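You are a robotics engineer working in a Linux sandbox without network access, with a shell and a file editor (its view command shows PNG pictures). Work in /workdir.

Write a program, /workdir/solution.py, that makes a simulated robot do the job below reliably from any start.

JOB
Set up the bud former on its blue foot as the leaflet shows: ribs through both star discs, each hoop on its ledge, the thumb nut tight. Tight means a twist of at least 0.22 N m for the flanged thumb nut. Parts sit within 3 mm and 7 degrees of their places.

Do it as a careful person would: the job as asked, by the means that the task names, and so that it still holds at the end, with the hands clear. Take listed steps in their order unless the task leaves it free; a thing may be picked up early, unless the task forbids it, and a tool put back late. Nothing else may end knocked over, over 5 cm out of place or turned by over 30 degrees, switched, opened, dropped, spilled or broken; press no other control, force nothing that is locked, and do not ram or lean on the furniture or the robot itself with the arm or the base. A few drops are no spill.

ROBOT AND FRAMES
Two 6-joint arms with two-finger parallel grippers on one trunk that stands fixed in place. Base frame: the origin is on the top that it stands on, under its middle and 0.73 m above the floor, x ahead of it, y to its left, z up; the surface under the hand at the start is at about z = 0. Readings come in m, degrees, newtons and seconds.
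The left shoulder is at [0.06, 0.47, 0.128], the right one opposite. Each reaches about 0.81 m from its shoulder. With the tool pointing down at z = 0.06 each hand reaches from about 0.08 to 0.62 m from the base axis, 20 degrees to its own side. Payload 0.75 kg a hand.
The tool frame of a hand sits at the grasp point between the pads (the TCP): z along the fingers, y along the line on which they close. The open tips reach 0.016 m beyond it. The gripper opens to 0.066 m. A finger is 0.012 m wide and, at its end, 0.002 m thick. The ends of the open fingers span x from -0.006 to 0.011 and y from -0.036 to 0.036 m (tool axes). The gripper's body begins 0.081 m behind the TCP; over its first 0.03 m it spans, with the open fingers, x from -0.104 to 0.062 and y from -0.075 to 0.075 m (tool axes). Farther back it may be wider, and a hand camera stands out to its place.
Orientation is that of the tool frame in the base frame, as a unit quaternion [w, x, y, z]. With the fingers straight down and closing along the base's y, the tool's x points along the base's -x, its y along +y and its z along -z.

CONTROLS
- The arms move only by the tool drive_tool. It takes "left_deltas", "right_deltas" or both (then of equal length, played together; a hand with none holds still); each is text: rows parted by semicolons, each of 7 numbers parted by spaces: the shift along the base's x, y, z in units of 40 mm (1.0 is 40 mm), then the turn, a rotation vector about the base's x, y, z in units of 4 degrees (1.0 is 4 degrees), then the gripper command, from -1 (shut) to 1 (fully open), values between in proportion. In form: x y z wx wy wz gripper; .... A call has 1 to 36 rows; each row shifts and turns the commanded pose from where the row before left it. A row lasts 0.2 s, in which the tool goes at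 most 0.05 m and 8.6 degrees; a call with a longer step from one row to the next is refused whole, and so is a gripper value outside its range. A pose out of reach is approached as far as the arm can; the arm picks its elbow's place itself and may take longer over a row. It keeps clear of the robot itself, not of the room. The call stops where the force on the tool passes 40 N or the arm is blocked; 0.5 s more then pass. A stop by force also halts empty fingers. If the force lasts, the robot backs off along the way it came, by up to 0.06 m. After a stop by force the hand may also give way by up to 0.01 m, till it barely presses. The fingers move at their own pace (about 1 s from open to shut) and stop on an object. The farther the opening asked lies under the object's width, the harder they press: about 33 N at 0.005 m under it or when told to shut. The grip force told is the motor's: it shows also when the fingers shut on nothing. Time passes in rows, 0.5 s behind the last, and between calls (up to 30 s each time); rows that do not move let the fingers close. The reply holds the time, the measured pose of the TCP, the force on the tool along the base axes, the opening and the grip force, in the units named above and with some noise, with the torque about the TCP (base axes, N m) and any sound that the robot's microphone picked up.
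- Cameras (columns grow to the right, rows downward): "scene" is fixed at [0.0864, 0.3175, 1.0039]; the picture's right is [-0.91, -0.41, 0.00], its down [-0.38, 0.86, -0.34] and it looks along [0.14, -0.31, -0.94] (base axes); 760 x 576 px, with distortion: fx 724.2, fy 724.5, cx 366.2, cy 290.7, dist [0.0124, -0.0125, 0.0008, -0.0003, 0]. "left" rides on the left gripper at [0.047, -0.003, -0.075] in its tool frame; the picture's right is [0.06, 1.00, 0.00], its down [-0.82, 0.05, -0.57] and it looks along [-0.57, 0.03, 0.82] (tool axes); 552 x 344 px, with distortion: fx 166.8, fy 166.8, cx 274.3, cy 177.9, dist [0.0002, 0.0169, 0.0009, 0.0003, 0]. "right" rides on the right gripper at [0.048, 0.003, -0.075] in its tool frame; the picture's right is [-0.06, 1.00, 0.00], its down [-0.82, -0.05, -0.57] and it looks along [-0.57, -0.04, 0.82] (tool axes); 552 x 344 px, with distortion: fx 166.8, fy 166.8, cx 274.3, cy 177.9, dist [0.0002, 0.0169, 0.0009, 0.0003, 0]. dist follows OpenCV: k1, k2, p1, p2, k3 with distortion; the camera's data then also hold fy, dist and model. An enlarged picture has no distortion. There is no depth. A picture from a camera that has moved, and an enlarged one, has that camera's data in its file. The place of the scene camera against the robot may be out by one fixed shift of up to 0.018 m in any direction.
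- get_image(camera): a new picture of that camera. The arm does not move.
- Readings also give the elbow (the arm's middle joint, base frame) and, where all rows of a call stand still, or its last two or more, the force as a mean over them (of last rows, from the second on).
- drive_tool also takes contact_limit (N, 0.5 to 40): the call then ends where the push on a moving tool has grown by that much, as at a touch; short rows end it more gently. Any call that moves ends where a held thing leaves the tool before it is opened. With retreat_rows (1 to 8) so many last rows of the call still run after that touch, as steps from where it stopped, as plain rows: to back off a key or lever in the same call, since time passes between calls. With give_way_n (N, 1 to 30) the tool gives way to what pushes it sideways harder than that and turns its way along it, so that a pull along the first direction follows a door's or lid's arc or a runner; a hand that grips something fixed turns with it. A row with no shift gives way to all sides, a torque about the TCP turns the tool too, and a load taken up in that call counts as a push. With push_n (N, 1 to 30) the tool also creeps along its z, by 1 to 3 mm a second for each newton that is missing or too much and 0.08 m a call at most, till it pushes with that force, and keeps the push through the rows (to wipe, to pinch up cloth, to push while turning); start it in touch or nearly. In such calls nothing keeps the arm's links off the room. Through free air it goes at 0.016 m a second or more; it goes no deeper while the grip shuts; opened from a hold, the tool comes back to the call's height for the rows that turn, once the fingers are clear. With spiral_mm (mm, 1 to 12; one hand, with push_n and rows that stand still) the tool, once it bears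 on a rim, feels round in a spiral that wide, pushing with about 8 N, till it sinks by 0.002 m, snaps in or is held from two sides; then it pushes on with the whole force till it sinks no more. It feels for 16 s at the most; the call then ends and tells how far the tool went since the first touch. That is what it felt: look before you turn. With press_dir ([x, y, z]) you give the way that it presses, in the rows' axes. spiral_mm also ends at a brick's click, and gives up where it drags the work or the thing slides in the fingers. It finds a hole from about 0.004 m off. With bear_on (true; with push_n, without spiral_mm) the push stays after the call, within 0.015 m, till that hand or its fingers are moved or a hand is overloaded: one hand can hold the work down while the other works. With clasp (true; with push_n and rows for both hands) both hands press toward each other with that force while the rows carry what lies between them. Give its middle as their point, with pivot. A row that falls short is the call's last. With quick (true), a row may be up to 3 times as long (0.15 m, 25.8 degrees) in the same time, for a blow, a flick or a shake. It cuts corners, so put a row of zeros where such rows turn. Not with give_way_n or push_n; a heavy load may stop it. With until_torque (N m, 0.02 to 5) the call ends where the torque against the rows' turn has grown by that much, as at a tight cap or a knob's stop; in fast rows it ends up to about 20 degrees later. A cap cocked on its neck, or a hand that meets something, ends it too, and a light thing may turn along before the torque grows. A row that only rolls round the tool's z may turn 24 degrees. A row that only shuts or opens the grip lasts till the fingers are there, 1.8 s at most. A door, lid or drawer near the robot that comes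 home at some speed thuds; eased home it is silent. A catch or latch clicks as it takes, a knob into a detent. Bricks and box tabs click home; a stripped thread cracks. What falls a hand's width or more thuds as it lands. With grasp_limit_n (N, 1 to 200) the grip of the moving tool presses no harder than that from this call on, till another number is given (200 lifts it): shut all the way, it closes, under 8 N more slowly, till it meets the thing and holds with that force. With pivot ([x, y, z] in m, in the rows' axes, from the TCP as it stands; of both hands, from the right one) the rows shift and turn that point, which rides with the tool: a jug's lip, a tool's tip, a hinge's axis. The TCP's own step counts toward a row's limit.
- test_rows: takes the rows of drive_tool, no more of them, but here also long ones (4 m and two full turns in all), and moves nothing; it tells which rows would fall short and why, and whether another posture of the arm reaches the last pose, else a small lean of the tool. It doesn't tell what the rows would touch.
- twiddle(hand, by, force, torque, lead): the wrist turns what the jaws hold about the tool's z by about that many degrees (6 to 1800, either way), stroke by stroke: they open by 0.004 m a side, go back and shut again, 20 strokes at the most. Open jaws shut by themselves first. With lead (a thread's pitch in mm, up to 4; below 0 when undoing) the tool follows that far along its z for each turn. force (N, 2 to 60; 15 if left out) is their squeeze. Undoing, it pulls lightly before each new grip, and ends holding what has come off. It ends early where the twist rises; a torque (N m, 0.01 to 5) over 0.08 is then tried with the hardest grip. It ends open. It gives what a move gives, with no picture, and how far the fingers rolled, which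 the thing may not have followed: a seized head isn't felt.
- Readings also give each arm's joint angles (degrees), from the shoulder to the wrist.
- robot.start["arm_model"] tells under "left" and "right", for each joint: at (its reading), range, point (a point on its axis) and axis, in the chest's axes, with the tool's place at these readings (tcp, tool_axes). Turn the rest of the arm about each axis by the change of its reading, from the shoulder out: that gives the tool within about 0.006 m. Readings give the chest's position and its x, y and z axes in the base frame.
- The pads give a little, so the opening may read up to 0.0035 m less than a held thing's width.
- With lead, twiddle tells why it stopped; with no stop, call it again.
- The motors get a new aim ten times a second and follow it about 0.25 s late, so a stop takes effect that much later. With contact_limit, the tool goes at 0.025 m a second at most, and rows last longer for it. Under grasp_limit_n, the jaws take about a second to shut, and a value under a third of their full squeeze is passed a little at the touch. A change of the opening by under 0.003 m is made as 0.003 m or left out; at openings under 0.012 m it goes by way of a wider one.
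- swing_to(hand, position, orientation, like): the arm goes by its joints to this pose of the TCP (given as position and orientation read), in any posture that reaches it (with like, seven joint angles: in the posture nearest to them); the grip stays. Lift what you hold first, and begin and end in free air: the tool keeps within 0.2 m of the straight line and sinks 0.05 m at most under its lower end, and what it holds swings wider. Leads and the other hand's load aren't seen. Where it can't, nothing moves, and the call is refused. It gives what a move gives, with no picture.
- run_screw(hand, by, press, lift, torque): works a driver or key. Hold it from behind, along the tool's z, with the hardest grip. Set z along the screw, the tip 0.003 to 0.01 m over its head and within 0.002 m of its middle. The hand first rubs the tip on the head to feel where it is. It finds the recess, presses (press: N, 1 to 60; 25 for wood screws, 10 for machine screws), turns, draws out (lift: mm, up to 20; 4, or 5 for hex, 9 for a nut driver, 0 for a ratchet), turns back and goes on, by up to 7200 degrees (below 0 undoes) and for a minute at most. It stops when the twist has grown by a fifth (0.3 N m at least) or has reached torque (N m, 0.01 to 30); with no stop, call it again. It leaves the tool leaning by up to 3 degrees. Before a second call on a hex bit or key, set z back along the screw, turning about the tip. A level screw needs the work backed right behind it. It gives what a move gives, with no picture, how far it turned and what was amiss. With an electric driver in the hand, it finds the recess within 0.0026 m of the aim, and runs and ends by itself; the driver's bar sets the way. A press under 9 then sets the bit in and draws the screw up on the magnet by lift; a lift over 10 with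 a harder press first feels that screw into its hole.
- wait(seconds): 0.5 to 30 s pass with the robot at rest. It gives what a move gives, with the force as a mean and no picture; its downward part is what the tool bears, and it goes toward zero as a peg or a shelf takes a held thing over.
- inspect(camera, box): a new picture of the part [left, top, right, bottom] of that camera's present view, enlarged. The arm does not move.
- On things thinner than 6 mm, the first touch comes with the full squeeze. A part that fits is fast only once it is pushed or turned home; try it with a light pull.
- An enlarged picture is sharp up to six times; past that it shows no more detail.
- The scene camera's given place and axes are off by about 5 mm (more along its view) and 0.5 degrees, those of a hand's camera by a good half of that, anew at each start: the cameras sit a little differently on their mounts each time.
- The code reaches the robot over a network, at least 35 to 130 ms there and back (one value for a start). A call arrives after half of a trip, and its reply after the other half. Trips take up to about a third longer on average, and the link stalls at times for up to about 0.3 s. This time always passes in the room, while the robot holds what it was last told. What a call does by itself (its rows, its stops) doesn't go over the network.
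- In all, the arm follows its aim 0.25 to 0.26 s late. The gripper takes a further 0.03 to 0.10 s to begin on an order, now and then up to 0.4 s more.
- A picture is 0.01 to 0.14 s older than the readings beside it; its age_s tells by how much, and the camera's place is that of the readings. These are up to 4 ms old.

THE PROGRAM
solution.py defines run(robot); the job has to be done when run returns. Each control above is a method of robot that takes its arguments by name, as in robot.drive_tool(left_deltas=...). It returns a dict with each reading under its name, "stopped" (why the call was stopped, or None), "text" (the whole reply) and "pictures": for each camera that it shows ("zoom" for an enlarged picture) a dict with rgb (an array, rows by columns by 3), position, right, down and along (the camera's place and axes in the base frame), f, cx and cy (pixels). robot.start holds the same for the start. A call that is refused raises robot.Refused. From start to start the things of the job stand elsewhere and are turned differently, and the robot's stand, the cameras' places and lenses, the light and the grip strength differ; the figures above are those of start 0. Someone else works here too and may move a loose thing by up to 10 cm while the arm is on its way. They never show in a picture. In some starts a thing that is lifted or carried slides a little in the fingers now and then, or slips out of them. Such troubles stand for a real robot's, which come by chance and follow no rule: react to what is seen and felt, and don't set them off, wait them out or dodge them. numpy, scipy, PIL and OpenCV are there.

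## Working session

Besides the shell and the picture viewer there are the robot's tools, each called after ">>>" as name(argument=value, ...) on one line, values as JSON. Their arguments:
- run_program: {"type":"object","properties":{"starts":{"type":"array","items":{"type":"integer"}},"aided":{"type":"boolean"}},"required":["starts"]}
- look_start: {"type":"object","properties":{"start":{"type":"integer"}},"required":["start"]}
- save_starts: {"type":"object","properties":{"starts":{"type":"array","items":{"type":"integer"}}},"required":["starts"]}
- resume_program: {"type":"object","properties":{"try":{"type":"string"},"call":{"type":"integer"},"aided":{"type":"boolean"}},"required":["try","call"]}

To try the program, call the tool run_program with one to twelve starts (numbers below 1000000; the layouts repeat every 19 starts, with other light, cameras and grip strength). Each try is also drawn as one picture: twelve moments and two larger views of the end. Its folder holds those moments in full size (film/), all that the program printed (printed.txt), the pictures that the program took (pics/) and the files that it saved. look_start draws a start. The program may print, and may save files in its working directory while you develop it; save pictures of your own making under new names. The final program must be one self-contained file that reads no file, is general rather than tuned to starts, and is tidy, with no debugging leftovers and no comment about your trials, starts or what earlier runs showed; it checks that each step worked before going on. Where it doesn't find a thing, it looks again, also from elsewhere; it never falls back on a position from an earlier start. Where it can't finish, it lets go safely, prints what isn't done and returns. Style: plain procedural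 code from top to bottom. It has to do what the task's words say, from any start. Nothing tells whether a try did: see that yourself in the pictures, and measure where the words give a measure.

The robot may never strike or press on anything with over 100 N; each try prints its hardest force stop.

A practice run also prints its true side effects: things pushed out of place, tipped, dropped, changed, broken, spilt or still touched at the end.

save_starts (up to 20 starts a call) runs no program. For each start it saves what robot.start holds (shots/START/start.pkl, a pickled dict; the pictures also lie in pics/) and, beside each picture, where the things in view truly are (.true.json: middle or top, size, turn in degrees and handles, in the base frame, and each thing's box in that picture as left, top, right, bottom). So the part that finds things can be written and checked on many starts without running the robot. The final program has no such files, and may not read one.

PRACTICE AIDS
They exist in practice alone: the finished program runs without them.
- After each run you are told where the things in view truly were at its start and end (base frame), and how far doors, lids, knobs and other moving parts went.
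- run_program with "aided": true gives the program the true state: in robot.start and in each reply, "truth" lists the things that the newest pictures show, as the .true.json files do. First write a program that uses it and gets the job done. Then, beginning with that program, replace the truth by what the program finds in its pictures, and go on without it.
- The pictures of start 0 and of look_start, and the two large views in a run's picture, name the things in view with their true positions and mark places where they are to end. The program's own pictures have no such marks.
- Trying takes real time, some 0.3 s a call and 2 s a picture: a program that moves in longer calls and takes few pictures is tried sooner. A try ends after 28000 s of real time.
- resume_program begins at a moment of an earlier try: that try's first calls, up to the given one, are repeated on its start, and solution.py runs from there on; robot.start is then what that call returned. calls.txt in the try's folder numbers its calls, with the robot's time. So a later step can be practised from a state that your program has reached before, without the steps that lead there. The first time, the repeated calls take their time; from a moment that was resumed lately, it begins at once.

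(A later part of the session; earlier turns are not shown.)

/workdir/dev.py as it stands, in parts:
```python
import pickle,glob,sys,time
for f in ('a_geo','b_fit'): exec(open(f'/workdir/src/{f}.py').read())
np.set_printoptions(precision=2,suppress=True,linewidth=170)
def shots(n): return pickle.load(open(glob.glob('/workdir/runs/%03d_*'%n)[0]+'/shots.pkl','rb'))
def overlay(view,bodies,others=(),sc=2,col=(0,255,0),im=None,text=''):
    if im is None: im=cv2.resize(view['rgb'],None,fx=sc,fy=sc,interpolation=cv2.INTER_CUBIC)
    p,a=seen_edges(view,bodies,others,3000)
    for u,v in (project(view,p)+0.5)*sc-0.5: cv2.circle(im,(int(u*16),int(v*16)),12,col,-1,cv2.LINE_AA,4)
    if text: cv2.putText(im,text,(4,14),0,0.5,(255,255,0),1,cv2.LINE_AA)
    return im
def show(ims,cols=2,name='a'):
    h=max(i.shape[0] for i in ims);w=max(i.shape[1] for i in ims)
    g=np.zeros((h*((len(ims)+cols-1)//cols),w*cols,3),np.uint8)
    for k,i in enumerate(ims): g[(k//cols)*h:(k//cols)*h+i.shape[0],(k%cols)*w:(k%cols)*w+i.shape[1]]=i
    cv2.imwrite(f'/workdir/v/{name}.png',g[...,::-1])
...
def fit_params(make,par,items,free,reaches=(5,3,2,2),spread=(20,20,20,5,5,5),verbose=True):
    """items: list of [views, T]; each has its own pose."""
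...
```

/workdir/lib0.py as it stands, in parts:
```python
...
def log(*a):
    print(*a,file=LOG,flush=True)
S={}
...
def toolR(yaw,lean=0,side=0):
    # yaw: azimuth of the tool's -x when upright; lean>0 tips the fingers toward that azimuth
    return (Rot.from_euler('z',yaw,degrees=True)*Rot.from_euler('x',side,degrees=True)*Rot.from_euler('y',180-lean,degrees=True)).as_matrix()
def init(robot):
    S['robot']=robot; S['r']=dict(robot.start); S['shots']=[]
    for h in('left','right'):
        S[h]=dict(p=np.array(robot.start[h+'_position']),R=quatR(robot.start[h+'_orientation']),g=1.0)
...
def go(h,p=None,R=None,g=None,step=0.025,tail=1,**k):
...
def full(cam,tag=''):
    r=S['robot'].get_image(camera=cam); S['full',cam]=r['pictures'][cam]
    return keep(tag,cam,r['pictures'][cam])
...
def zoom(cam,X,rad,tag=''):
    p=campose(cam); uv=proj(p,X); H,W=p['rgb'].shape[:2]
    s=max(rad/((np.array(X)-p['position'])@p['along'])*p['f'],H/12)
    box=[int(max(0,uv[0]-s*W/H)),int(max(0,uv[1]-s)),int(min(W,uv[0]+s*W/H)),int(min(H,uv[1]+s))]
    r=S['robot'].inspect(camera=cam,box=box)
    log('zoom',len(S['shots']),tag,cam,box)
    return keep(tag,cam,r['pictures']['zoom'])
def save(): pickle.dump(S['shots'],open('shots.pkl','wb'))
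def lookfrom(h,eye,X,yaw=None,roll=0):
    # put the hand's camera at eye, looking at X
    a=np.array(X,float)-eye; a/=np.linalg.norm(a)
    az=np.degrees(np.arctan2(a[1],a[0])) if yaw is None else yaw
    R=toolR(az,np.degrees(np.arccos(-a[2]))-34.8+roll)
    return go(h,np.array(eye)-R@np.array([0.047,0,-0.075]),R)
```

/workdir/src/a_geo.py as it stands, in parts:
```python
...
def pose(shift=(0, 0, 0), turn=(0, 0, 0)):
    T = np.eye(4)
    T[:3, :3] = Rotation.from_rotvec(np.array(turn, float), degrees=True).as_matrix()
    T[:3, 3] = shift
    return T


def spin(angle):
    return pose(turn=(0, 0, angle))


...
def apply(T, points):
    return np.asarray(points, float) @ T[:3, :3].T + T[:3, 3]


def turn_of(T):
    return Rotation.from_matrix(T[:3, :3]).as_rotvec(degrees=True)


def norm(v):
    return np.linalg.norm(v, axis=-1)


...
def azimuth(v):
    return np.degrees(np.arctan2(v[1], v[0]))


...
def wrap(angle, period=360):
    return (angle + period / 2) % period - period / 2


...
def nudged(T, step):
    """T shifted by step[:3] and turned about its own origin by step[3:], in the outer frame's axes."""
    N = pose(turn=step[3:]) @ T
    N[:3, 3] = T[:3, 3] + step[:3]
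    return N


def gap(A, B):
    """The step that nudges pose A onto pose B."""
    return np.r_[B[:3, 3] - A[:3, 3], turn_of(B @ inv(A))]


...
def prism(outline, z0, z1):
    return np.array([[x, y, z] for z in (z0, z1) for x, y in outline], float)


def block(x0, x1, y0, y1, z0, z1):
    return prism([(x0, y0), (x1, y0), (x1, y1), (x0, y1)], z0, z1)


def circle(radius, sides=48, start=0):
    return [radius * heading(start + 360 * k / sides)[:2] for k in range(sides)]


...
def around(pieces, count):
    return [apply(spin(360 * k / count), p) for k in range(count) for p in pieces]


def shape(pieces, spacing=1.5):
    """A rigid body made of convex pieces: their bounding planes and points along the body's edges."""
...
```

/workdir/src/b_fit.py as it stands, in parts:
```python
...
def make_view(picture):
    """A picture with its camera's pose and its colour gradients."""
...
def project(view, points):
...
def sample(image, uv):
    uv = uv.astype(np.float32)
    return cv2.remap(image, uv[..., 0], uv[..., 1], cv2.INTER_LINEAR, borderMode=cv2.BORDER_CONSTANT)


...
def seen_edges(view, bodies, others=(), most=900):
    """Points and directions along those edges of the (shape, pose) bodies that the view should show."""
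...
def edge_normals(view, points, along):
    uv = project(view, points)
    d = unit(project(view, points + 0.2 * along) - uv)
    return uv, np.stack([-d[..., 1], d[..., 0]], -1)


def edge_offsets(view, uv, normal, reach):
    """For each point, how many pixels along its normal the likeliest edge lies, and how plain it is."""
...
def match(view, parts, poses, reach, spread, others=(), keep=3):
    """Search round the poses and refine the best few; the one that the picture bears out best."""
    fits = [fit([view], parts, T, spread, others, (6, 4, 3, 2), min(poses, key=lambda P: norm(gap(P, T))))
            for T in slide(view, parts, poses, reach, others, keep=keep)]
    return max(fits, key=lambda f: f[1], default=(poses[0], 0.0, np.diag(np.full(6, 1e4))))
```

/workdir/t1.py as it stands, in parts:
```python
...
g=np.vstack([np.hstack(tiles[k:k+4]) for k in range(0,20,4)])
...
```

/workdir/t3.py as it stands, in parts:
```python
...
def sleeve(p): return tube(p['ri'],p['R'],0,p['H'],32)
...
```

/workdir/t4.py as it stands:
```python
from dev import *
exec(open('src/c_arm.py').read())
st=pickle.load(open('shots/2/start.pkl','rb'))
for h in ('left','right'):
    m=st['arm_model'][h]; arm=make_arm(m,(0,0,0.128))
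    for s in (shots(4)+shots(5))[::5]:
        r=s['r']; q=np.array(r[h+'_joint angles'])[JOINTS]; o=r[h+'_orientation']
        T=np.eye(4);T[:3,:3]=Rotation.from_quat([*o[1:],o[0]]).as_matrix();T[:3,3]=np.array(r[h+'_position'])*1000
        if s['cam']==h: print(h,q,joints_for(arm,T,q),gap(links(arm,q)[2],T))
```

```bash
cd /workdir; cat > src/c_arm.py <<'EOF'


# ---------------------------------------------------------------- the arms' geometry

def make_arm(model, chest):
    """The shoulder's place and the link lengths of an arm with a waist, two links and a three-axis wrist."""
    point, tcp = np.array(model["point"]) * 1000, np.array(model["tcp"]) * 1000
    return dict(shoulder=point[1] + np.array(chest) * 1000, upper=norm(point[3] - point[1]),
                fore=norm(point[5] - point[3]), hand=norm(tcp - point[5]))


def links(arm, q):
    """Poses of the upper arm at the elbow, of the forearm at the wrist, and of the tool.

    q holds the waist's azimuth, the upper arm's lean, the elbow's bend, and the wrist's roll, pitch and twist.
    """
    elbow = pose(arm["shoulder"], (0, 0, q[0])) @ pose(turn=(0, q[1], 0)) @ pose((0, 0, arm["upper"]))
    wrist = elbow @ pose(turn=(0, q[2], 0)) @ pose((0, 0, arm["fore"]), (0, 0, q[3]))
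    return elbow, wrist, wrist @ pose(turn=(0, q[4], 0)) @ pose((0, 0, arm["hand"]), (0, 0, q[5]))


def joints_for(arm, T, like):
    """Elbow-up joint angles that put the tool at T, with the wrist nearest to like; None out of reach."""
    d = T[:3, 3] - arm["hand"] * T[:3, 2] - arm["shoulder"]
    a, b, c = arm["upper"], arm["fore"], norm(d)
    if not abs(a - b) < c < a + b:
        return None
    bend = np.degrees(np.arccos((c * c - a * a - b * b) / (2 * a * b)))
    lean = np.degrees(np.arccos(d[2] / c) - np.arccos((a * a + c * c - b * b) / (2 * a * c)))
    W = (spin(azimuth(d)) @ pose(turn=(0, lean + bend, 0)))[:3, :3].T @ T[:3, :3]
    roll, pitch, twist = azimuth(W[:, 2]), np.degrees(np.arccos(np.clip(W[2, 2], -1, 1))), azimuth(W[2] * (-1, 1, 0))
    if abs(wrap(roll - like[3])) > 90:
        roll, pitch, twist = roll + 180, -pitch, twist + 180
    return np.array([azimuth(d), lean, bend, like[3] + wrap(roll - like[3]), pitch, like[5] + wrap(twist - like[5])])
EOF
sed -i "s/\[JOINTS\]/[[0,1,3,4,5,6]]/; s/gap(links(arm,q)\[2\],T)/gap(links(arm,joints_for(arm,T,q*0))[2],T)/; s/joints_for(arm,T,q),/joints_for(arm,T,q*0),/" t4.py; python3 t4.py | head -5
cat > exp.py <<'EOF'
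def TT(p,R):
    T=np.eye(4);T[:3,:3]=R;T[:3,3]=np.array(p)*1000;return T
def run(robot):
    init(robot); t0=time.time(); log('t',t0)
    arms={h:make_arm(robot.start['arm_model'][h],(0,0,.128)) for h in('left','right')}
    F=np.array([0.322,-0.035,0.02])
    go('right',[0.25,-0.2,0.28]); go('left',[0.30,0.25,0.27])
    def aim(h,az,tilt,dist):
        a=np.array([np.cos(np.radians(az))*np.sin(np.radians(tilt)),np.sin(np.radians(az))*np.sin(np.radians(tilt)),-np.cos(np.radians(tilt))])
        lookfrom(h,F+[0,0,0.05]-a*dist,F+[0,0,0.05],roll=-8)
    aim('right',55,35,0.32); go('left',[0.33,0.12,0.24],toolR(-30,15))
    Q={h:joints_for(arms[h],TT(S[h]['p'],S[h]['R']),np.zeros(6)) for h in arms}
    data=[]
    def jstep(dq,n=1,tail=0):
        kw={}
        for h in arms:
            Q[h]=Q[h]+dq; T=links(arms[h],Q[h])[2]; g=gap(TT(S[h]['p'],S[h]['R']),T)/n
            S[h]['p']=T[:3,3]/1000;S[h]['R']=T[:3,:3]
            kw[h+'_deltas']="; ".join(["%f %f %f %f %f %f 1"%(*(g[:3]/40),*(g[3:]/4))]*n+["0 0 0 0 0 0 1"]*tail)
        r=robot.drive_tool(**kw); S['r'].update(r)
        data.append((dq,dict(Q),{k:v for k,v in r.items() if k not in('text','pictures')}))
    for j in range(6):
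        e=np.eye(6)[j]
        jstep(-e*1.5); jstep(e*2)
        for k in range(8): jstep(e*0.04)
        zoom('right',F+[0,0,0.04],0.1,'j%d'%j)
        for k in range(8):
            jstep(-e*0.2)
            if k%2: zoom('right',F+[0,0,0.04],0.1,'j%d'%j)
    pickle.dump(data,open('data.pkl','wb'))
    go('left',[0.30,0.25,0.27],toolR(0))
    for az,tilt,dist in ((20,35,0.30),(100,45,0.30),(130,35,0.3),(60,15,0.3),(60,60,0.3),(60,50,0.4),(-10,50,0.3)):
        aim('right',az,tilt,dist); zoom('right',F+[0,0,0.04],0.1,'p')
    go('right',[0.25,-0.25,0.28],toolR(0))
    for az,tilt,dist in ((-60,40,0.36),(-20,40,0.34),(-100,40,0.35),(-60,30,0.33),(-130,40,0.34),(-60,45,0.42)):
        aim('left',az,tilt,dist); zoom('left',F+[0,0,0.04],0.1,'p')
    log('t',time.time())
    save()
EOF
cat lib0.py src/a_geo.py src/c_arm.py exp.py > solution.py
```

```text
left [ 66.   39.2  14.7   1.3 125.6 -23.1] [-66.05  49.7    4.98  -1.25 124.79  23.07] [-0.  0.  0. -0.  0.  0.]
left [ 37.6   8.7 111.7  -9.6  51.4  42.7] [-37.59  19.95 100.5    9.65  51.37 -42.85] [-0.  0. -0.  0.  0. -0.]
left [ 86.1  -4.7 103.1  11.8  85.7  75.7] [-86.2    6.52  91.78 -11.75  85.77 -75.8 ] [ 0. -0.  0.  0.  0. -0.]
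right [ 58.9  11.1  68.8   0.8 113.   -0.5] [ 58.89  22.3   57.58   0.85 113.08  -0.34] [ 0. -0. -0.  0.  0. -0.]
right [ 69.1  11.6  72.5   5.8 100.4  49.7] [ 69.2   22.68  61.44   5.77 100.18  49.82] [ 0.  0.  0.  0. -0.  0.]
```

>>> run_program(starts=[2,17])

```text
start 2: the program ran to its end; ended at 133 s after 170 calls; force stops 0; side effects: none; picture: runs/006_start2/film.png
truly, at the start (base frame, m): plywood rib middle [0.129, 0.134, 0.082], turned -92.0 degrees; plywood rib middle [0.165, 0.133, 0.082], turned -92.0 degrees; plywood rib middle [0.201, 0.132, 0.082], turned -92.0 degrees; plywood rib middle [0.237, 0.131, 0.082], turned -92.0 degrees; plywood rib middle [0.273, 0.13, 0.082], turned -92.0 degrees; plywood rib middle [0.309, 0.129, 0.082], turned -92.0 degrees; plywood rib middle [0.345, 0.128, 0.082], turned -92.0 degrees; plywood rib middle [0.381, 0.127, 0.082], turned -92.0 degrees; short sleeve middle [0.233, 0.332, 0.018], turned -118.0 degrees; wide star disc middle [0.278, 0.245, 0.028], turned -179.0 degrees; long sleeve middle [0.453, 0.047, 0.026], turned 33.0 degrees; narrow star disc middle [0.483, 0.25, 0.028], turned -179.0 degrees; large former hoop middle [0.284, -0.223, 0.03], turned 176.0 degrees; middle former hoop middle [0.441, -0.233, 0.03], turned 176.0 degrees; small former hoop middle [0.284, -0.223, 0.03], turned 176.0 degrees; flanged thumb nut middle [0.454, -0.048, 0.01], turned -89.0 degrees
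truly, at the end (base frame, m): plywood rib middle [0.129, 0.134, 0.082], turned -92.0 degrees; plywood rib middle [0.165, 0.133, 0.082], turned -92.0 degrees; plywood rib middle [0.201, 0.132, 0.082], turned -92.0 degrees; plywood rib middle [0.237, 0.131, 0.082], turned -92.0 degrees; plywood rib middle [0.273, 0.13, 0.082], turned -92.0 degrees; plywood rib middle [0.309, 0.129, 0.082], turned -92.0 degrees; plywood rib middle [0.345, 0.128, 0.082], turned -92.0 degrees; plywood rib middle [0.381, 0.127, 0.082], turned -92.0 degrees; wide star disc middle [0.278, 0.245, 0.028], turned -179.0 degrees; long sleeve middle [0.453, 0.047, 0.026], turned 33.0 degrees; narrow star disc middle [0.483, 0.25, 0.028], turned -179.0 degrees; large former hoop middle [0.284, -0.223, 0.03], turned 176.0 degrees; middle former hoop middle [0.441, -0.233, 0.03], turned 176.0 degrees; small former hoop middle [0.284, -0.223, 0.03], turned 176.0 degrees; flanged thumb nut middle [0.454, -0.048, 0.01], turned -89.0 degrees; seed pod middle [0.33, -0.345, 0.028], turned 180.0 degrees

start 17: the program ran to its end; ended at 127 s after 170 calls; force stops 0; side effects: none; picture: runs/006_start17/film.png
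truly, at the start (base frame, m): plywood rib middle [0.196, 0.129, 0.082], turned -88.0 degrees; plywood rib middle [0.232, 0.13, 0.082], turned -88.0 degrees; plywood rib middle [0.268, 0.131, 0.082], turned -88.0 degrees; plywood rib middle [0.304, 0.132, 0.082], turned -88.0 degrees; plywood rib middle [0.34, 0.133, 0.082], turned -88.0 degrees; plywood rib middle [0.376, 0.134, 0.082], turned -88.0 degrees; plywood rib middle [0.412, 0.135, 0.082], turned -88.0 degrees; plywood rib middle [0.448, 0.136, 0.082], turned -88.0 degrees; short sleeve middle [0.19, 0.337, 0.018], turned -27.0 degrees; wide star disc middle [0.273, 0.271, 0.028], turned 177.0 degrees; long sleeve middle [0.469, -0.029, 0.026], turned -52.0 degrees; narrow star disc middle [0.478, 0.26, 0.028], turned 177.0 degrees; large former hoop middle [0.278, -0.228, 0.03], turned -180.0 degrees; middle former hoop middle [0.436, -0.226, 0.03], turned -180.0 degrees; small former hoop middle [0.278, -0.228, 0.03], turned -180.0 degrees; flanged thumb nut middle [0.45, 0.046, 0.01], turned 175.0 degrees
truly, at the end (base frame, m): plywood rib middle [0.196, 0.129, 0.082], turned -88.0 degrees; plywood rib middle [0.232, 0.13, 0.082], turned -88.0 degrees; plywood rib middle [0.268, 0.131, 0.082], turned -88.0 degrees; plywood rib middle [0.304, 0.132, 0.082], turned -88.0 degrees; plywood rib middle [0.34, 0.133, 0.082], turned -88.0 degrees; plywood rib middle [0.376, 0.134, 0.082], turned -88.0 degrees; plywood rib middle [0.412, 0.135, 0.082], turned -88.0 degrees; plywood rib middle [0.448, 0.136, 0.082], turned -88.0 degrees; short sleeve middle [0.19, 0.337, 0.018], turned -27.0 degrees; wide star disc middle [0.273, 0.271, 0.028], turned 177.0 degrees; long sleeve middle [0.469, -0.029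, 0.026], turned -52.0 degrees; narrow star disc middle [0.478, 0.26, 0.028], turned 177.0 degrees; large former hoop middle [0.278, -0.228, 0.03], turned -180.0 degrees; middle former hoop middle [0.436, -0.226, 0.03], turned -180.0 degrees; small former hoop middle [0.278, -0.228, 0.03], turned -180.0 degrees; flanged thumb nut middle [0.45, 0.046, 0.01], turned 175.0 degrees
```

```bash
cd /workdir; ls runs; grep -h "^t \|STOP" runs/00[67]*/log.txt
```

```text
002_start2
003_start2
004_start2
005_start2
006_start17
006_start2
t 1798219291.798799
t 1798219458.036049
t 1798219290.7824109
t 1798219460.4737675
```

```bash
cd /workdir; sed -i "s/for f in ('a_geo','b_fit')/for f in ('a_geo','b_fit','c_arm')/; s/def shots(n): return pickle.load(open(glob.glob('\/workdir\/runs\/%03d_\*'%n)/def shots(n,s='*'): return pickle.load(open(glob.glob('\/workdir\/runs\/%03d_start%s'%(n,s))/" dev.py; cat > t5.py <<'EOF'
from dev import *
st=pickle.load(open('shots/2/start.pkl','rb'))
arms={h:make_arm(st['arm_model'][h],(0,0,.128)) for h in('left','right')}
def RT(r,h):
    o=r[h+'_orientation'];T=np.eye(4);T[:3,:3]=Rotation.from_quat([*o[1:],o[0]]).as_matrix();T[:3,3]=np.array(r[h+'_position'])*1000;return T
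for s in (2,17):
  D=pickle.load(open(f'runs/006_start{s}/data.pkl','rb'))
  for h in arms:
    print(s,h,D[0][1][h])
    for j in range(6):
        seg=D[18*j:18*j+18]
        q=np.array([joints_for(arms[h],RT(d[2],h),d[1][h]) for d in seg]); u=np.array([d[1][h] for d in seg])
        print(j,'lag %.2f %.2f'%((u-q)[0,j],(u-q)[1,j]),' '.join('%.2f'%x for x in np.diff(q[1:,j])),'lag %.2f %.2f'%((u-q)[9,j],(u-q)[-1,j]))
EOF
python3 t5.py
```

```text
2 left [-56.71  18.11  69.18   6.44  79.15 -25.67]
0 lag -0.23 0.09 0.11 0.04 0.01 -0.00 -0.02 0.07 0.00 0.12 0.00 -0.11 -0.21 -0.21 -0.29 -0.26 -0.11 -0.18 lag 0.09 -0.15
1 lag -1.26 0.72 0.03 0.03 0.06 -0.02 -0.01 0.52 0.03 0.02 0.02 -0.05 0.04 -0.04 0.01 -0.06 0.04 0.04 lag 0.38 -1.22
2 lag -0.23 0.65 0.21 0.02 0.02 0.35 0.09 0.02 0.07 0.04 -0.05 0.03 0.03 -0.30 -0.04 -0.33 -0.12 -0.21 lag 0.15 -0.47
3 lag -0.13 0.57 0.24 0.09 0.00 -0.02 -0.00 -0.00 -0.01 -0.00 0.09 -0.10 0.03 -0.23 0.00 -0.47 -0.10 -0.24 lag 0.60 0.02
4 lag -0.65 0.72 0.37 -0.01 0.01 -0.00 0.01 0.00 0.60 0.04 -0.08 0.02 -0.14 0.05 -0.85 0.02 0.02 -0.22 lag 0.01 -0.42
5 lag -0.37 0.52 0.51 0.00 0.00 0.01 -0.00 -0.14 0.00 0.00 -0.00 0.21 -0.05 -0.50 -0.01 -0.65 -0.00 0.00 lag 0.45 -0.15
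2 right [ 58.66  17.01  67.48   0.72 103.28   5.27]
0 lag 0.27 0.86 0.16 0.12 0.02 0.00 0.12 0.01 0.10 0.01 -0.04 -0.06 -0.22 -0.15 -0.24 -0.09 -0.30 -0.36 lag 0.64 0.51
1 lag -1.53 0.50 0.04 0.43 0.03 0.14 0.02 -0.08 0.02 0.00 0.03 0.00 0.07 -0.01 0.01 -0.06 0.06 0.00 lag 0.22 -1.46
2 lag 0.38 1.07 0.15 0.22 0.04 -0.07 0.06 -0.01 -0.02 -0.01 -0.02 -0.06 -0.10 -0.25 -0.04 -0.22 -0.46 -0.12 lag 1.02 0.69
3 lag -1.29 -0.84 -0.05 0.00 0.09 -0.00 0.09 0.00 0.00 -0.08 0.04 0.00 -0.16 -0.10 -0.22 -0.01 -0.26 -0.17 lag -0.58 -1.30
4 lag -1.01 -0.52 0.12 0.01 -0.02 -0.01 0.02 0.00 0.01 -0.00 -0.03 0.02 0.03 0.02 -0.46 0.00 0.03 -0.41 lag -0.34 -1.15
5 lag 0.10 0.80 0.01 -0.01 0.38 0.00 0.01 0.00 0.11 0.01 0.03 -0.01 -0.00 -0.38 -0.01 -0.33 0.00 -0.40 lag 0.63 0.14
17 left [-56.71  18.1   69.2    6.44  79.14 -25.67]
0 lag -0.42 0.30 0.22 0.00 0.14 -0.02 0.14 0.05 0.00 0.08 0.00 -0.05 -0.10 -0.21 -0.41 -0.22 -0.13 -0.02 lag 0.01 -0.45
1 lag -1.04 1.00 0.08 -0.00 0.07 0.05 0.02 0.02 0.03 -0.06 0.06 -0.01 0.00 0.02 0.00 0.03 0.02 -0.11 lag 1.12 -0.48
2 lag -1.15 -0.08 0.24 0.04 -0.09 0.03 0.25 0.29 0.02 0.26 -0.01 -0.02 -0.17 -0.34 -0.36 -0.04 -0.16 -0.22 lag -0.81 -1.08
3 lag 0.27 0.93 0.16 0.07 -0.00 -0.00 0.16 0.00 -0.01 -0.00 -0.00 0.18 -0.32 -0.11 -0.16 -0.23 0.01 -0.66 lag 0.86 0.56
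4 lag 0.20 0.60 0.12 0.02 0.02 -0.03 -0.01 -0.05 0.02 -0.01 0.08 0.03 0.08 -0.19 -0.59 0.00 -0.00 -0.55 lag 0.83 0.38
5 lag -0.32 0.73 0.25 0.01 0.61 0.01 0.00 0.01 -0.00 0.00 -0.00 -0.00 0.00 -0.26 0.01 -0.14 -0.11 -0.94 lag 0.16 0.00
17 right [ 58.66  17.02  67.47   0.72 103.27   5.27]
0 lag 0.26 0.81 0.07 0.01 0.01 0.01 0.01 0.13 0.02 0.15 0.01 -0.16 -0.21 -0.11 -0.30 -0.09 -0.25 -0.18 lag 0.70 0.39
1 lag -1.14 0.66 0.02 -0.00 -0.00 0.02 0.01 0.08 0.15 0.01 -0.01 0.04 0.00 0.00 -0.04 0.00 0.01 -0.01 lag 0.69 -0.90
2 lag 0.13 0.56 0.06 0.04 0.02 0.00 0.30 0.00 0.20 0.04 0.09 -0.12 -0.16 -0.29 -0.58 -0.08 -0.12 -0.13 lag 0.23 0.02
3 lag -1.39 -0.80 0.04 -0.00 0.16 -0.00 0.00 -0.06 0.36 0.00 -0.18 -0.15 -0.00 -0.25 0.00 -0.32 -0.27 -0.06 lag -0.98 -1.35
4 lag -1.08 -0.35 0.28 -0.00 0.02 -0.00 0.10 0.00 0.14 0.02 0.00 0.02 0.02 -0.52 0.00 -0.37 -0.08 0.03 lag -0.58 -1.27
5 lag -0.04 0.63 -0.03 0.01 0.39 -0.00 0.00 0.01 0.00 -0.00 0.01 -0.00 -0.18 0.00 -0.19 -0.13 0.03 -0.62 lag 0.57 0.06
```

```bash
cd /workdir; cat > t6.py <<'EOF'
from dev import *
st=pickle.load(open('shots/2/start.pkl','rb'))
arms={h:make_arm(st['arm_model'][h],(0,0,.128)) for h in('left','right')}
def RT(r,h):
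    o=r[h+'_orientation'];T=np.eye(4);T[:3,:3]=Rotation.from_quat([*o[1:],o[0]]).as_matrix();T[:3,3]=np.array(r[h+'_position'])*1000;return T
def make(p):
    R,h,r0,r1,w,t,hs,a,zs,rt,zt,ch=[p[k] for k in 'R h r0 r1 w t hs a zs rt zt ch'.split()]
    sock=[block(r0-t,r1+t,w,w+t,h,h+hs),block(r0-t,r1+t,-w-t,-w,h,h+hs),block(r0-t,r0,-w,w,h,h+hs),block(r1,r1+t,-w,w,h,h+hs)]
    tip=np.vstack([prism(circle(rt,24),zs,zt-ch),prism(circle(rt-ch,24),zt,zt)[:24]])
    return [prism(circle(R,72),0,h),block(-a,a,-a,a,h,zs),tip]+around(sock,8)
par={'R': 75.0, 'h': 14.36, 'r0': 19.68, 'r1': 46.65, 'w': 3.43, 't': 2.87, 'hs': 13.41, 'a': 4.82, 'zs': 153.71, 'rt': 3.93, 'zt': 171.5, 'ch': 1}
items=pickle.load(open('v/items.pkl','rb'))
par=fit_params(make,par,items,[k for k in par if k!='R'],reaches=(4,3,2),verbose=False); print({k:round(float(v),2) for k,v in par.items()})
body=shape(make(par)); I=np.eye(4)
out={}
for s in (2,17):
    R=[]
    for sh in shots(6,s):
        v=make_view(sh['pic']); T,share,C=match(v,[(body,I)],[pose((322,-32,0),(0,0,a)) for a in (-6,-3,0,3,6)],40,(20,20,20,5,5,5))
        T,share,C=fit([v],[(body,I)],T,(20,20,20,5,5,5),reaches=(3,2,2))
        R.append((sh['tag'],sh['cam'],RT(sh['r'],sh['cam']),v['T'],T,share))
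    out[s]=R
    print(s,np.sqrt(np.diag(C)))
    for j in range(6):
        seg=R[5*j:5*j+5]; F=seg[0][4]
        Q=[joints_for(arms['right'],F@inv(x[4])@x[2],np.zeros(6))-joints_for(arms['right'],x[2],np.zeros(6)) for x in seg]
        print(j,'true-read',np.array(Q)[:,j],'foot shift',np.array([norm(x[4][:3,3]-F[:3,3]) for x in seg]))
    for x in R[30:]: print(x[1],joints_for(arms[x[1]],x[2],np.zeros(6)).round(),x[4][:3,3],turn_of(x[4]),round(x[5],2))
pickle.dump(out,open('v/cal.pkl','wb'))
EOF
python3 t6.py
```

```text
{'R': 75.0, 'h': 14.34, 'r0': 19.68, 'r1': 46.65, 'w': 3.43, 't': 2.87, 'hs': 13.42, 'a': 4.82, 'zs': 153.74, 'rt': 3.94, 'zt': 171.96, 'ch': 0.91}
2 [0.49 0.5  0.67 0.2  0.19 0.21]
0 true-read [0.   0.03 0.06 0.08 0.07] foot shift [0.   0.15 0.29 0.37 0.37]
1 true-read [ 0.   -0.   -0.01  0.03 -0.01] foot shift [0.   0.13 0.11 0.15 0.24]
2 true-read [-0.   -0.1   0.08  0.02 -0.03] foot shift [0.   0.34 0.22 0.18 0.49]
3 true-read [ 0.   -0.01 -0.03  0.01 -0.03] foot shift [0.   0.29 0.46 0.22 0.42]
4 true-read [0.   0.02 0.02 0.11 0.04] foot shift [0.   0.07 0.09 0.31 0.3 ]
5 true-read [ 0.    0.01  0.03  0.01 -0.01] foot shift [0.   0.1  0.2  0.4  0.43]
right [ 68.  25.  59.   6. 101.  49.] [326.69 -33.24  -0.59] [-0.89 -0.78  0.01] 0.91
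right [ 42.  20.  71.   3.  90. -58.] [321.77 -31.24  -4.15] [-0.91 -0.33  0.13] 0.9
right [ 46.  41.  34.  -7. 107. -85.] [321.47 -30.65  -3.39] [-0.8  -0.33 -0.24] 0.94
right [ 53.  48.  20. -10. 125. -53.] [323.16 -31.24  -2.46] [-0.82 -0.49 -0.31] 0.87
right [ 46.  -7. 120.   1.  37. -53.] [319.93 -28.42  -3.  ] [-0.64 -0.32  0.44] 0.91
right [ 43. -16. 106.  -1.  70. -56.] [322.78 -31.03  -3.94] [-0.79 -0.33  0.09] 0.91
right [ 78.  38.  55. -21.  95.  48.] [325.98 -30.69   2.67] [-0.61 -0.98 -0.13] 0.92
left [-63.  18.  62.  -1. 102.  -4.] [331.83 -40.77   5.94] [-0.88 -1.57  1.29] 0.91
left [-77.  33.  43.  -2. 105. -58.] [328.73 -40.04   6.15] [-1.31 -1.28  1.41] 0.94
left [-49.  30.  47.   1. 105.  51.] [331.03 -39.63   1.08] [-0.31 -1.93  1.36] 0.91
left [-63.  39.  30.  -1. 123.  -4.] [330.85 -40.76   3.3 ] [-0.79 -1.74  1.46] 0.9
left [-52.  54.   5.   4. 124.  54.] [329.44 -42.22   1.39] [-0.54 -1.89  1.6 ] 0.88
left [-74.   3.  75.  -4. 102. -40.] [334.25 -40.52   9.12] [-1.21 -1.25  1.4 ] 0.93
17 [2.09 2.09 3.21 0.56 0.56 0.61]
0 true-read [0.   0.   0.04 0.02 0.03] foot shift [0.   0.25 0.37 0.61 0.57]
1 true-read [0.   0.12 0.03 0.07 0.06] foot shift [0.   0.52 0.37 0.44 0.44]
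2 true-read [0.   0.26 0.26 0.34 0.13] foot shift [0.   0.3  0.26 0.21 0.34]
3 true-read [ 0.   -0.02  0.    0.    0.03] foot shift [0.   0.32 0.38 0.38 0.34]
4 true-read [0.   0.15 0.27 0.12 0.16] foot shift [0.   0.17 0.22 0.1  0.15]
5 true-read [-0.    0.01  0.01 -0.01  0.06] foot shift [0.   0.24 0.42 0.37 0.27]
right [ 68.  24.  60.   6. 101.  49.] [316.19 -26.89  -0.55] [ 0.7   0.4  -1.12] 0.91
right [ 42.  20.  72.   3.  90. -58.] [322.4  -26.05   1.35] [ 1.07 -0.08 -1.21] 0.89
right [ 46.  41.  34.  -7. 108. -86.] [322.16 -25.64   0.17] [ 1.01 -0.14 -0.75] 0.92
right [ 53.  48.  21. -10. 125. -53.] [321.09 -27.17  -0.36] [ 1.04 -0.19 -0.7 ] 0.89
right [ 46.  -7. 120.   1.  38. -53.] [323.74 -27.96   3.64] [ 1.43  0.25 -1.42] 0.83
right [ 44. -16. 106.  -1.  70. -55.] [323.36 -25.49   3.72] [ 1.33  0.06 -1.08] 0.91
right [ 78.  37.  55. -21.  95.  49.] [315.53 -27.66  -3.28] [ 0.95  0.36 -0.88] 0.88
left [-64.  17.  64.  -1. 101.  -4.] [357.83 -27.66   4.84] [ 2.24 -6.91  0.25] 0.94
left [-77.  33.  44.  -2. 104. -57.] [348.34 -36.18   8.46] [ 0.07 -2.29 -0.51] 0.44
left [-49.  31.  46.   1. 106.  52.] [352.57 -20.72 -15.44] [ 3.92 -6.14  0.81] 0.93
left [-63.  40.  29.  -1. 123.  -3.] [355.22 -28.28   1.46] [ 2.51 -6.61  1.66] 0.92
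left [-52.  56.   3.   4. 127.  55.] [349.35 -32.19 -13.41] [ 2.7  -5.72  2.71] 0.91
left [-74.   3.  76.  -4. 101. -39.] [329.01 -18.45 -22.16] [0.66 1.22 3.92] 0.2
```

```bash
cd /workdir; cat > t7.py <<'EOF'
from dev import *
from scipy.optimize import least_squares
st=pickle.load(open('shots/2/start.pkl','rb'))
arms={h:make_arm(st['arm_model'][h],(0,0,.128)) for h in('left','right')}
out=pickle.load(open('v/cal.pkl','rb'))
def grav(arm,q):
    e,w,t=links(arm,q); pts=[((arm['shoulder']+e[:3,3])/2,0.8),((e[:3,3]+w[:3,3])/2,0.75),(w[:3,3]+t[:3,2]*90,0.85)]
    ax=e[:3,1]; g=np.array([0,0,-9.81e-3])
    tq=lambda o,a,k:sum(np.cross(p-o,g*m)@a for p,m in pts[k:])
    return np.array([0,tq(arm['shoulder'],ax,0),tq(e[:3,3],ax,1),tq(w[:3,3],w[:3,2],2),tq(w[:3,3],w[:3,1],2),0])
for s in (2,17):
    R=[x for i,x in enumerate(out[s]) if x[5]>0.8 and (i>=30 or i%10==0)]
    for mode in ('joint','joint+sag','tool','all'):
        def res(x,pr=True):
            F=pose((x[0],x[1],0),(0,0,x[2])); r=[]
            for tag,h,Tr,Tc,Tf,sh in R:
                p=x[3:21] if h=='left' else x[21:39]
                q=joints_for(arms[h],Tr,np.zeros(6))
                Tt=links(arms[h],q+p[:6]+p[12:]*grav(arms[h],q))[2]@pose(p[6:9],p[9:12])
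                r.append(gap(F,Tt@inv(Tr)@Tf)/[.4,.4,.5,.15,.15,.15])
            if not pr: return np.array(r)*[.4,.4,.5,.15,.15,.15]
            sg=np.r_[np.full(6,3 if mode!='tool' else .01),3,3,3,np.full(3,5 if mode in('tool','all') else .3),np.array([.2,.2,.2,1,1,1]) if mode in('joint+sag','all') else np.full(6,1e-3)]
            return np.r_[np.concatenate(r),x[3:21]/sg,x[21:]/sg]
        so=least_squares(res,np.r_[322,-30,0,np.zeros(36)])
        print(s,mode,'cost %.1f'%so.cost,so.x[:3],'rms',res(so.x,False).std(0))
        if mode in('joint+sag','all'): print('   L',so.x[3:21],'\n   R',so.x[21:])
# stiffness
for s in (2,17):
  D=pickle.load(open(f'runs/006_start{s}/data.pkl','rb'))
  for h in arms:
    L=[];Tq=[]
    for d in D:
        r=d[2];o=r[h+'_orientation'];T=np.eye(4);T[:3,:3]=Rotation.from_quat([*o[1:],o[0]]).as_matrix();T[:3,3]=np.array(r[h+'_position'])*1000
        q=joints_for(arms[h],T,d[1][h]); J=np.array([gap(T,links(arms[h],q+0.01*e)[2])*100 for e in np.eye(6)]); J[:,:3]*=57.3e-3
        Tq.append(J@np.r_[r[h+'_contact_force'],r[h+'_torque']]); L.append(d[1][h]-q)
    L=np.array(L);Tq=np.array(Tq)
    print(s,h,'Nm/deg',np.array([np.polyfit(L[:,j],Tq[:,j],1)[0] for j in range(6)]),'corr',np.array([np.corrcoef(L[:,j],Tq[:,j])[0,1] for j in range(6)]),'max',Tq.max(0),Tq.min(0))
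EOF
python3 t7.py
```

```text
2 joint cost 12.5 [320.92 -28.84   0.07] rms [0.19 0.3  0.24 0.05 0.04 0.04]
2 joint+sag cost 9.4 [319.49 -28.15   0.14] rms [0.14 0.22 0.19 0.05 0.03 0.04]
   L [ 0.75 -0.08  0.35 -1.09  1.83  1.66  4.16  2.26  1.92 -0.14 -0.12  0.02  0.    0.02 -0.15  0.31  0.99  0.  ] 
   R [-0.16 -0.28  0.23  0.92 -0.41 -0.25  2.03  0.53 -0.49 -0.07  0.08 -0.    0.    0.01 -0.02  0.07  0.26  0.  ]
2 tool cost 799.5 [325.04 -36.14   0.93] rms [1.6  1.68 2.06 0.58 0.54 0.26]
2 all cost 9.0 [319.51 -28.15   0.13] rms [0.14 0.22 0.19 0.05 0.03 0.04]
   L [ 0.76 -0.08  0.37 -1.1   1.82  0.45  4.15  2.32  1.84 -0.15 -0.13  1.24 -0.    0.02 -0.15  0.29  0.97 -0.  ] 
   R [-0.16 -0.28  0.23  0.92 -0.41 -0.07  2.02  0.52 -0.48 -0.08  0.09 -0.18 -0.    0.01 -0.02  0.07  0.26  0.  ]
17 joint cost 21.9 [318.86 -31.5   -0.13] rms [0.22 0.25 0.46 0.11 0.08 0.04]
17 joint+sag cost 20.4 [319.17 -32.4   -0.27] rms [0.16 0.23 0.46 0.1  0.08 0.04]
   L [ 3.21 -0.01  0.52 -7.13  1.8   2.47  1.34  1.96  1.37 -0.05  0.    0.02  0.   -0.05 -0.14 -0.14  0.27 -0.  ] 
   R [ 0.09 -0.25  0.11 -0.73  0.74 -0.77 -1.61 -0.89 -1.27 -0.07  0.04 -0.01 -0.    0.02 -0.    0.05  0.27  0.  ]
17 tool cost 3820.2 [324.7  -24.01  -1.34] rms [2.65 5.77 5.22 1.36 0.92 0.67]
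17 all cost 20.0 [319.32 -32.45  -0.3 ] rms [0.16 0.23 0.46 0.11 0.08 0.04]
   L [ 3.22  0.01  0.5  -7.14  1.79  0.67  1.23  2.07  1.26 -0.06  0.01  1.86  0.   -0.05 -0.14 -0.15  0.27  0.  ] 
   R [ 0.07 -0.25  0.1  -0.73  0.74 -0.2  -1.63 -0.88 -1.27 -0.07  0.04 -0.57  0.    0.02  0.    0.05  0.27  0.  ]
2 left Nm/deg [-0.8  -0.7  -5.4  -0.26 -1.92  0.03] corr [-0.23 -0.38 -0.5  -0.33 -0.37  0.21] max [1.1  2.66 4.57 0.36 3.07 0.06] [-0.83 -1.95 -4.47 -0.33 -2.87 -0.08]
2 right Nm/deg [-0.5  -0.76 -3.59 -0.21 -2.27 -0.08] corr [-0.21 -0.56 -0.38 -0.2  -0.48 -0.36] max [0.51 2.02 3.67 0.28 1.92 0.09] [-0.53 -1.32 -3.58 -0.34 -2.3  -0.07]
17 left Nm/deg [-0.66 -0.62 -3.19 -0.14 -2.18 -0.04] corr [-0.31 -0.35 -0.36 -0.2  -0.34 -0.26] max [0.78 2.19 3.82 0.36 2.21 0.08] [-0.6  -1.63 -3.89 -0.38 -2.9  -0.08]
17 right Nm/deg [-0.82 -0.92 -1.57 -0.33 -2.44 -0.05] corr [-0.37 -0.62 -0.2  -0.32 -0.51 -0.25] max [0.49 1.99 3.58 0.3  1.79 0.09] [-0.62 -1.04 -3.39 -0.33 -2.21 -0.07]
```

```bash
cd /workdir
cat > t8.py <<'EOF'
from dev import *
st=pickle.load(open('shots/2/start.pkl','rb'))
arms={h:make_arm(st['arm_model'][h],(0,0,.128)) for h in('left','right')}
CAL=dict(left=np.array([0.75,-0.08,0.35,-1.09,1.83,1.66,4.16,2.26,1.92,-0.14,-0.12,0.02]),right=np.array([-0.16,-0.28,0.23,0.92,-0.41,-0.25,2.03,0.53,-0.49,-0.07,0.08,0]))
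def RT(r,h):
    o=r[h+'_orientation'];T=np.eye(4);T[:3,:3]=Rotation.from_quat([*o[1:],o[0]]).as_matrix();T[:3,3]=np.array(r[h+'_position'])*1000;return T
def true(r,h): return links(arms[h],joints_for(arms[h],RT(r,h),np.zeros(6))+CAL[h][:6])[2]
def cview(s):
    v=make_view(s['pic']); h=s['cam']
    if h!='scene': v['T']=true(s['r'],h)@pose(CAL[h][6:9],CAL[h][9:12])@inv(RT(s['r'],h))@v['T']
    return v
if __name__=='__main__':
  S=shots(5); T=pose((129,134,12),(0,0,-92))@pose((-46,0,0)); ims=[]
  for k in (6,7):
    v=cview(S[k]); r,z=np.meshgrid(np.arange(0,90,0.2),np.arange(155,-15,-0.2))
    im=sample(v['rgb'],project(v,apply(T,np.dstack([r,r*0-3,z]))))
    for a in range(0,90,10): im[::4,a*5]=(0,255,0); cv2.putText(im,str(a),(a*5+2,12),0,0.4,(0,255,0))
    for a in range(-10,155,10): im[(155-a)*5,::4]=(0,255,0); cv2.putText(im,str(a),(2,(155-a)*5-2),0,0.4,(0,255,0))
    ims.append(im)
  S=shots(4)
  for k,ax in ((18,0),(21,1)):
    v=cview(S[k]); T=true(S[k]['r'],'left'); a,z=np.meshgrid(np.arange(-65,65,0.2),np.arange(-140,30,0.2))
    P=np.dstack([a,a*0+33*np.sign(apply(inv(T),v['T'][:3,3])[1]),z]) if ax==0 else np.dstack([a*0,a,z])
    im=sample(v['rgb'],project(v,apply(T,P))); im=(255*(im/255)**0.6).astype(np.uint8)
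    for a in range(-60,65,10): im[::4,(a+65)*5]=(0,255,0); cv2.putText(im,str(a),((a+65)*5+2,12),0,0.4,(0,255,0))
    for a in range(-130,30,10): im[(140+a)*5,::4]=(0,255,0); cv2.putText(im,str(a),(2,(140+a)*5-2),0,0.4,(0,255,0))
    ims.append(im)
  cv2.imwrite('v/a.png',cv2.resize(np.hstack(ims)[...,::-1],None,fx=0.85,fy=0.85,interpolation=cv2.INTER_AREA))
EOF
python3 t8.py
```

```text
(no output)
```

View /workdir/v/a.png

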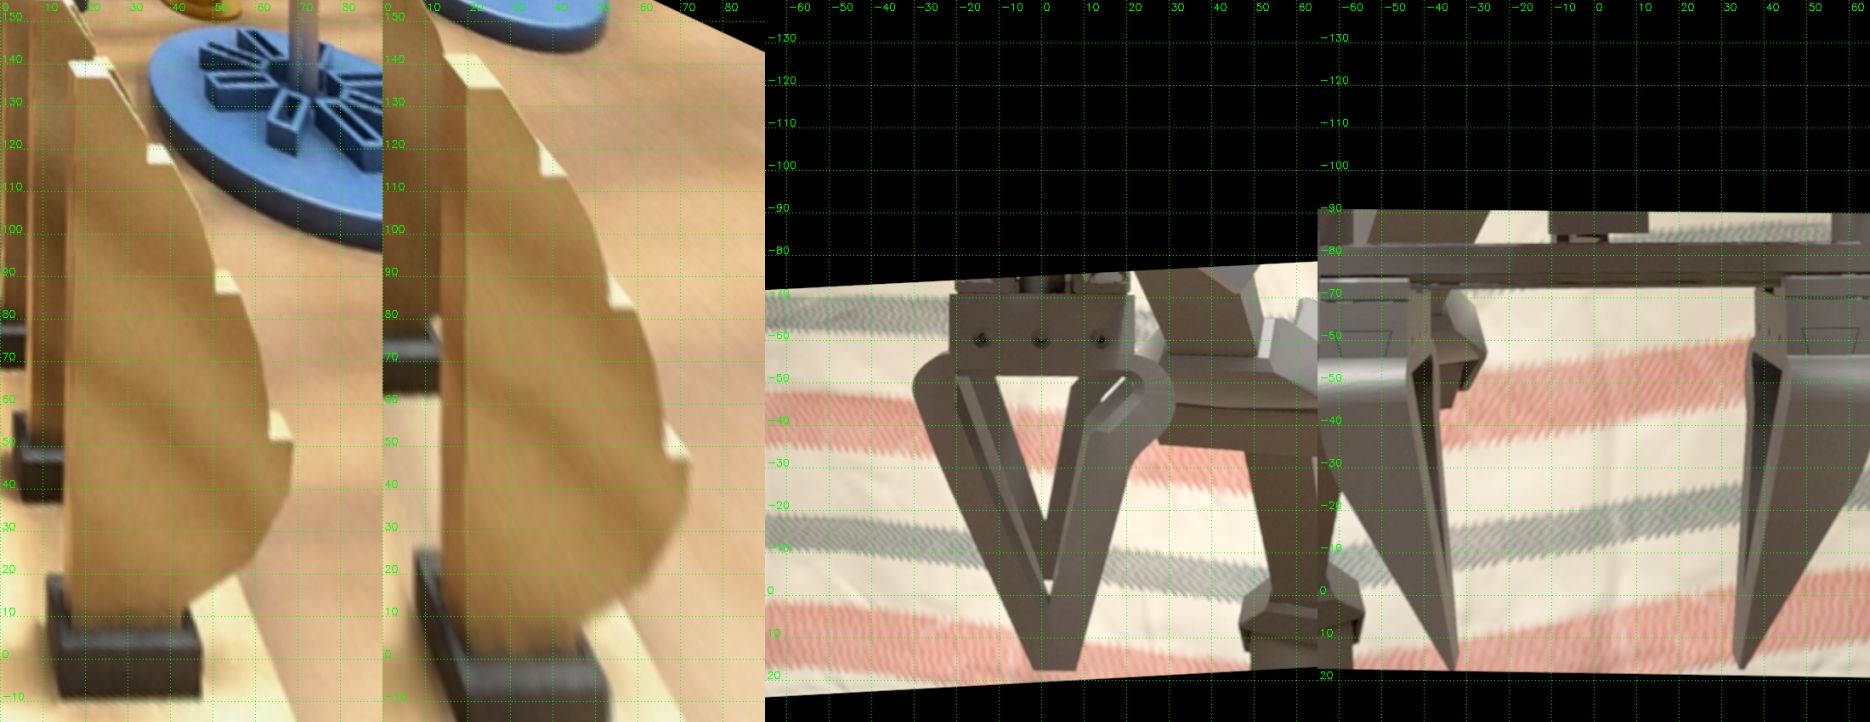

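```bash
cd /workdir; cat > t9.py <<'EOF'
from t8 import *
from scipy.optimize import least_squares
from scipy.spatial import cKDTree
I=np.eye(4)
def finger(p,w,s):
    a=[[x,w/2+y,p['zt']] for x in (p['x0'],p['x1']) for y in (0,p['tt'])]
    b=[[p['xb0'],w/2+p['yi'],-28],[p['xb1'],w/2+p['yi'],-28],[p['xo0'],w/2+p['yo'],-28],[p['xo1'],w/2+p['yo'],-28]]
    return np.array(a+b)*[1,s,1]
def make(p,w): return [finger(p,w+p['dw'],1),finger(p,w+p['dw'],-1)]
par=dict(zt=16.5,x0=-2,x1=8,tt=1.5,xb0=-22,xb1=20,xo0=-22,xo1=20,yi=4,yo=26,dw=0)
S=shots(4); S5=shots(5)
obsv=[(S[18],'left'),(S[21],'left'),(S[23],'left'),(S[25],'left'),(S[24],'left'),(S[26],'left'),(S[15],'right'),(S[3],'right'),(S5[7],'left'),(S5[8],'left'),(S5[10],'right')]
items=[]
for s,h in obsv:
    items.append([cview(s),true(s['r'],h),s['r'][h+'_grip_width']*1000,h,s['cam']])
print([i[2] for i in items])
free=list(par); off=np.zeros(9)
def TT(it,off):
    if it[3]!=it[4]: return nudged(it[1],np.r_[off[6:9],0,0,0])
    return it[1]@pose(off[:3] if it[3]=='left' else off[3:6])
for reach in (14,10,6,4,3,2):
    obs=[]
    for it in items:
        body=shape(make(par,it[2])); v=it[0]; T=TT(it,off)
        k=body['points'][:,2]>-26
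        for key in ('points','along','n1','n2','rows'): body[key]=body[key][k]
        p,a=seen_edges(v,[(body,T)],(),1500); idx=cKDTree(body['points']).query(apply(inv(T),p))[1]
        uv,n=edge_normals(v,p,a); o,pl=edge_offsets(v,uv,n,reach); k=pl>0.3
        obs.append((it,body['rows'][idx[k]],(uv+n*o[:,None])[k],n[k],pl[k]))
    def res(x):
        q=dict(zip(free,x)); out=[]
        for it,r,uv,n,w in obs:
            C=np.vstack(make(q,it[2])); a,b=C[r[:,1].astype(int)],C[r[:,2].astype(int)]
            out.append(((project(it[0],apply(TT(it,x[len(free):]),a+(b-a)*r[:,3:4]))-uv)*n).sum(1)*w)
        return np.concatenate(out+[x[len(free):]*np.array([3]*6+[.5]*3)])
    s=least_squares(res,np.r_[[par[k] for k in free],off],loss='cauchy',f_scale=reach/4); par=dict(zip(free,s.x)); off=s.x[len(free):]
print(np.median(abs(s.fun)),{k:round(float(v),2) for k,v in par.items()},off)
show([overlay(dict(items[i][0],rgb=(255*(items[i][0]['rgb']/255)**0.6).astype(np.uint8)),[(shape(make(par,items[i][2])),TT(items[i],off))],sc=1.4) for i in (1,2,3,6)])
EOF
python3 t9.py
```

```text
Traceback (most recent call last):
  File "/workdir/t9.py", line 15, in <module>
    items.append([cview(s),true(s['r'],h),s['r'][h+'_grip_width']*1000,h,s['cam']])
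                  ~~~~~^^^
  File "/workdir/t8.py", line 10, in cview
    if h!='scene': v['T']=true(s['r'],h)@pose(CAL[h][6:9],CAL[h][9:12])@inv(RT(s['r'],h))@v['T']
                          ~~~~^^^^^^^^^^
  File "/workdir/t8.py", line 7, in true
    def true(r,h): return links(arms[h],joints_for(arms[h],RT(r,h),np.zeros(6))+CAL[h][:6])[2]
                                        ~~~~~~~~~~~~~~~~~~~~~~~~~~~~~~~~~~~~~~~^~~~~~~~~~~
TypeError: unsupported operand type(s) for +: 'NoneType' and 'float'
```

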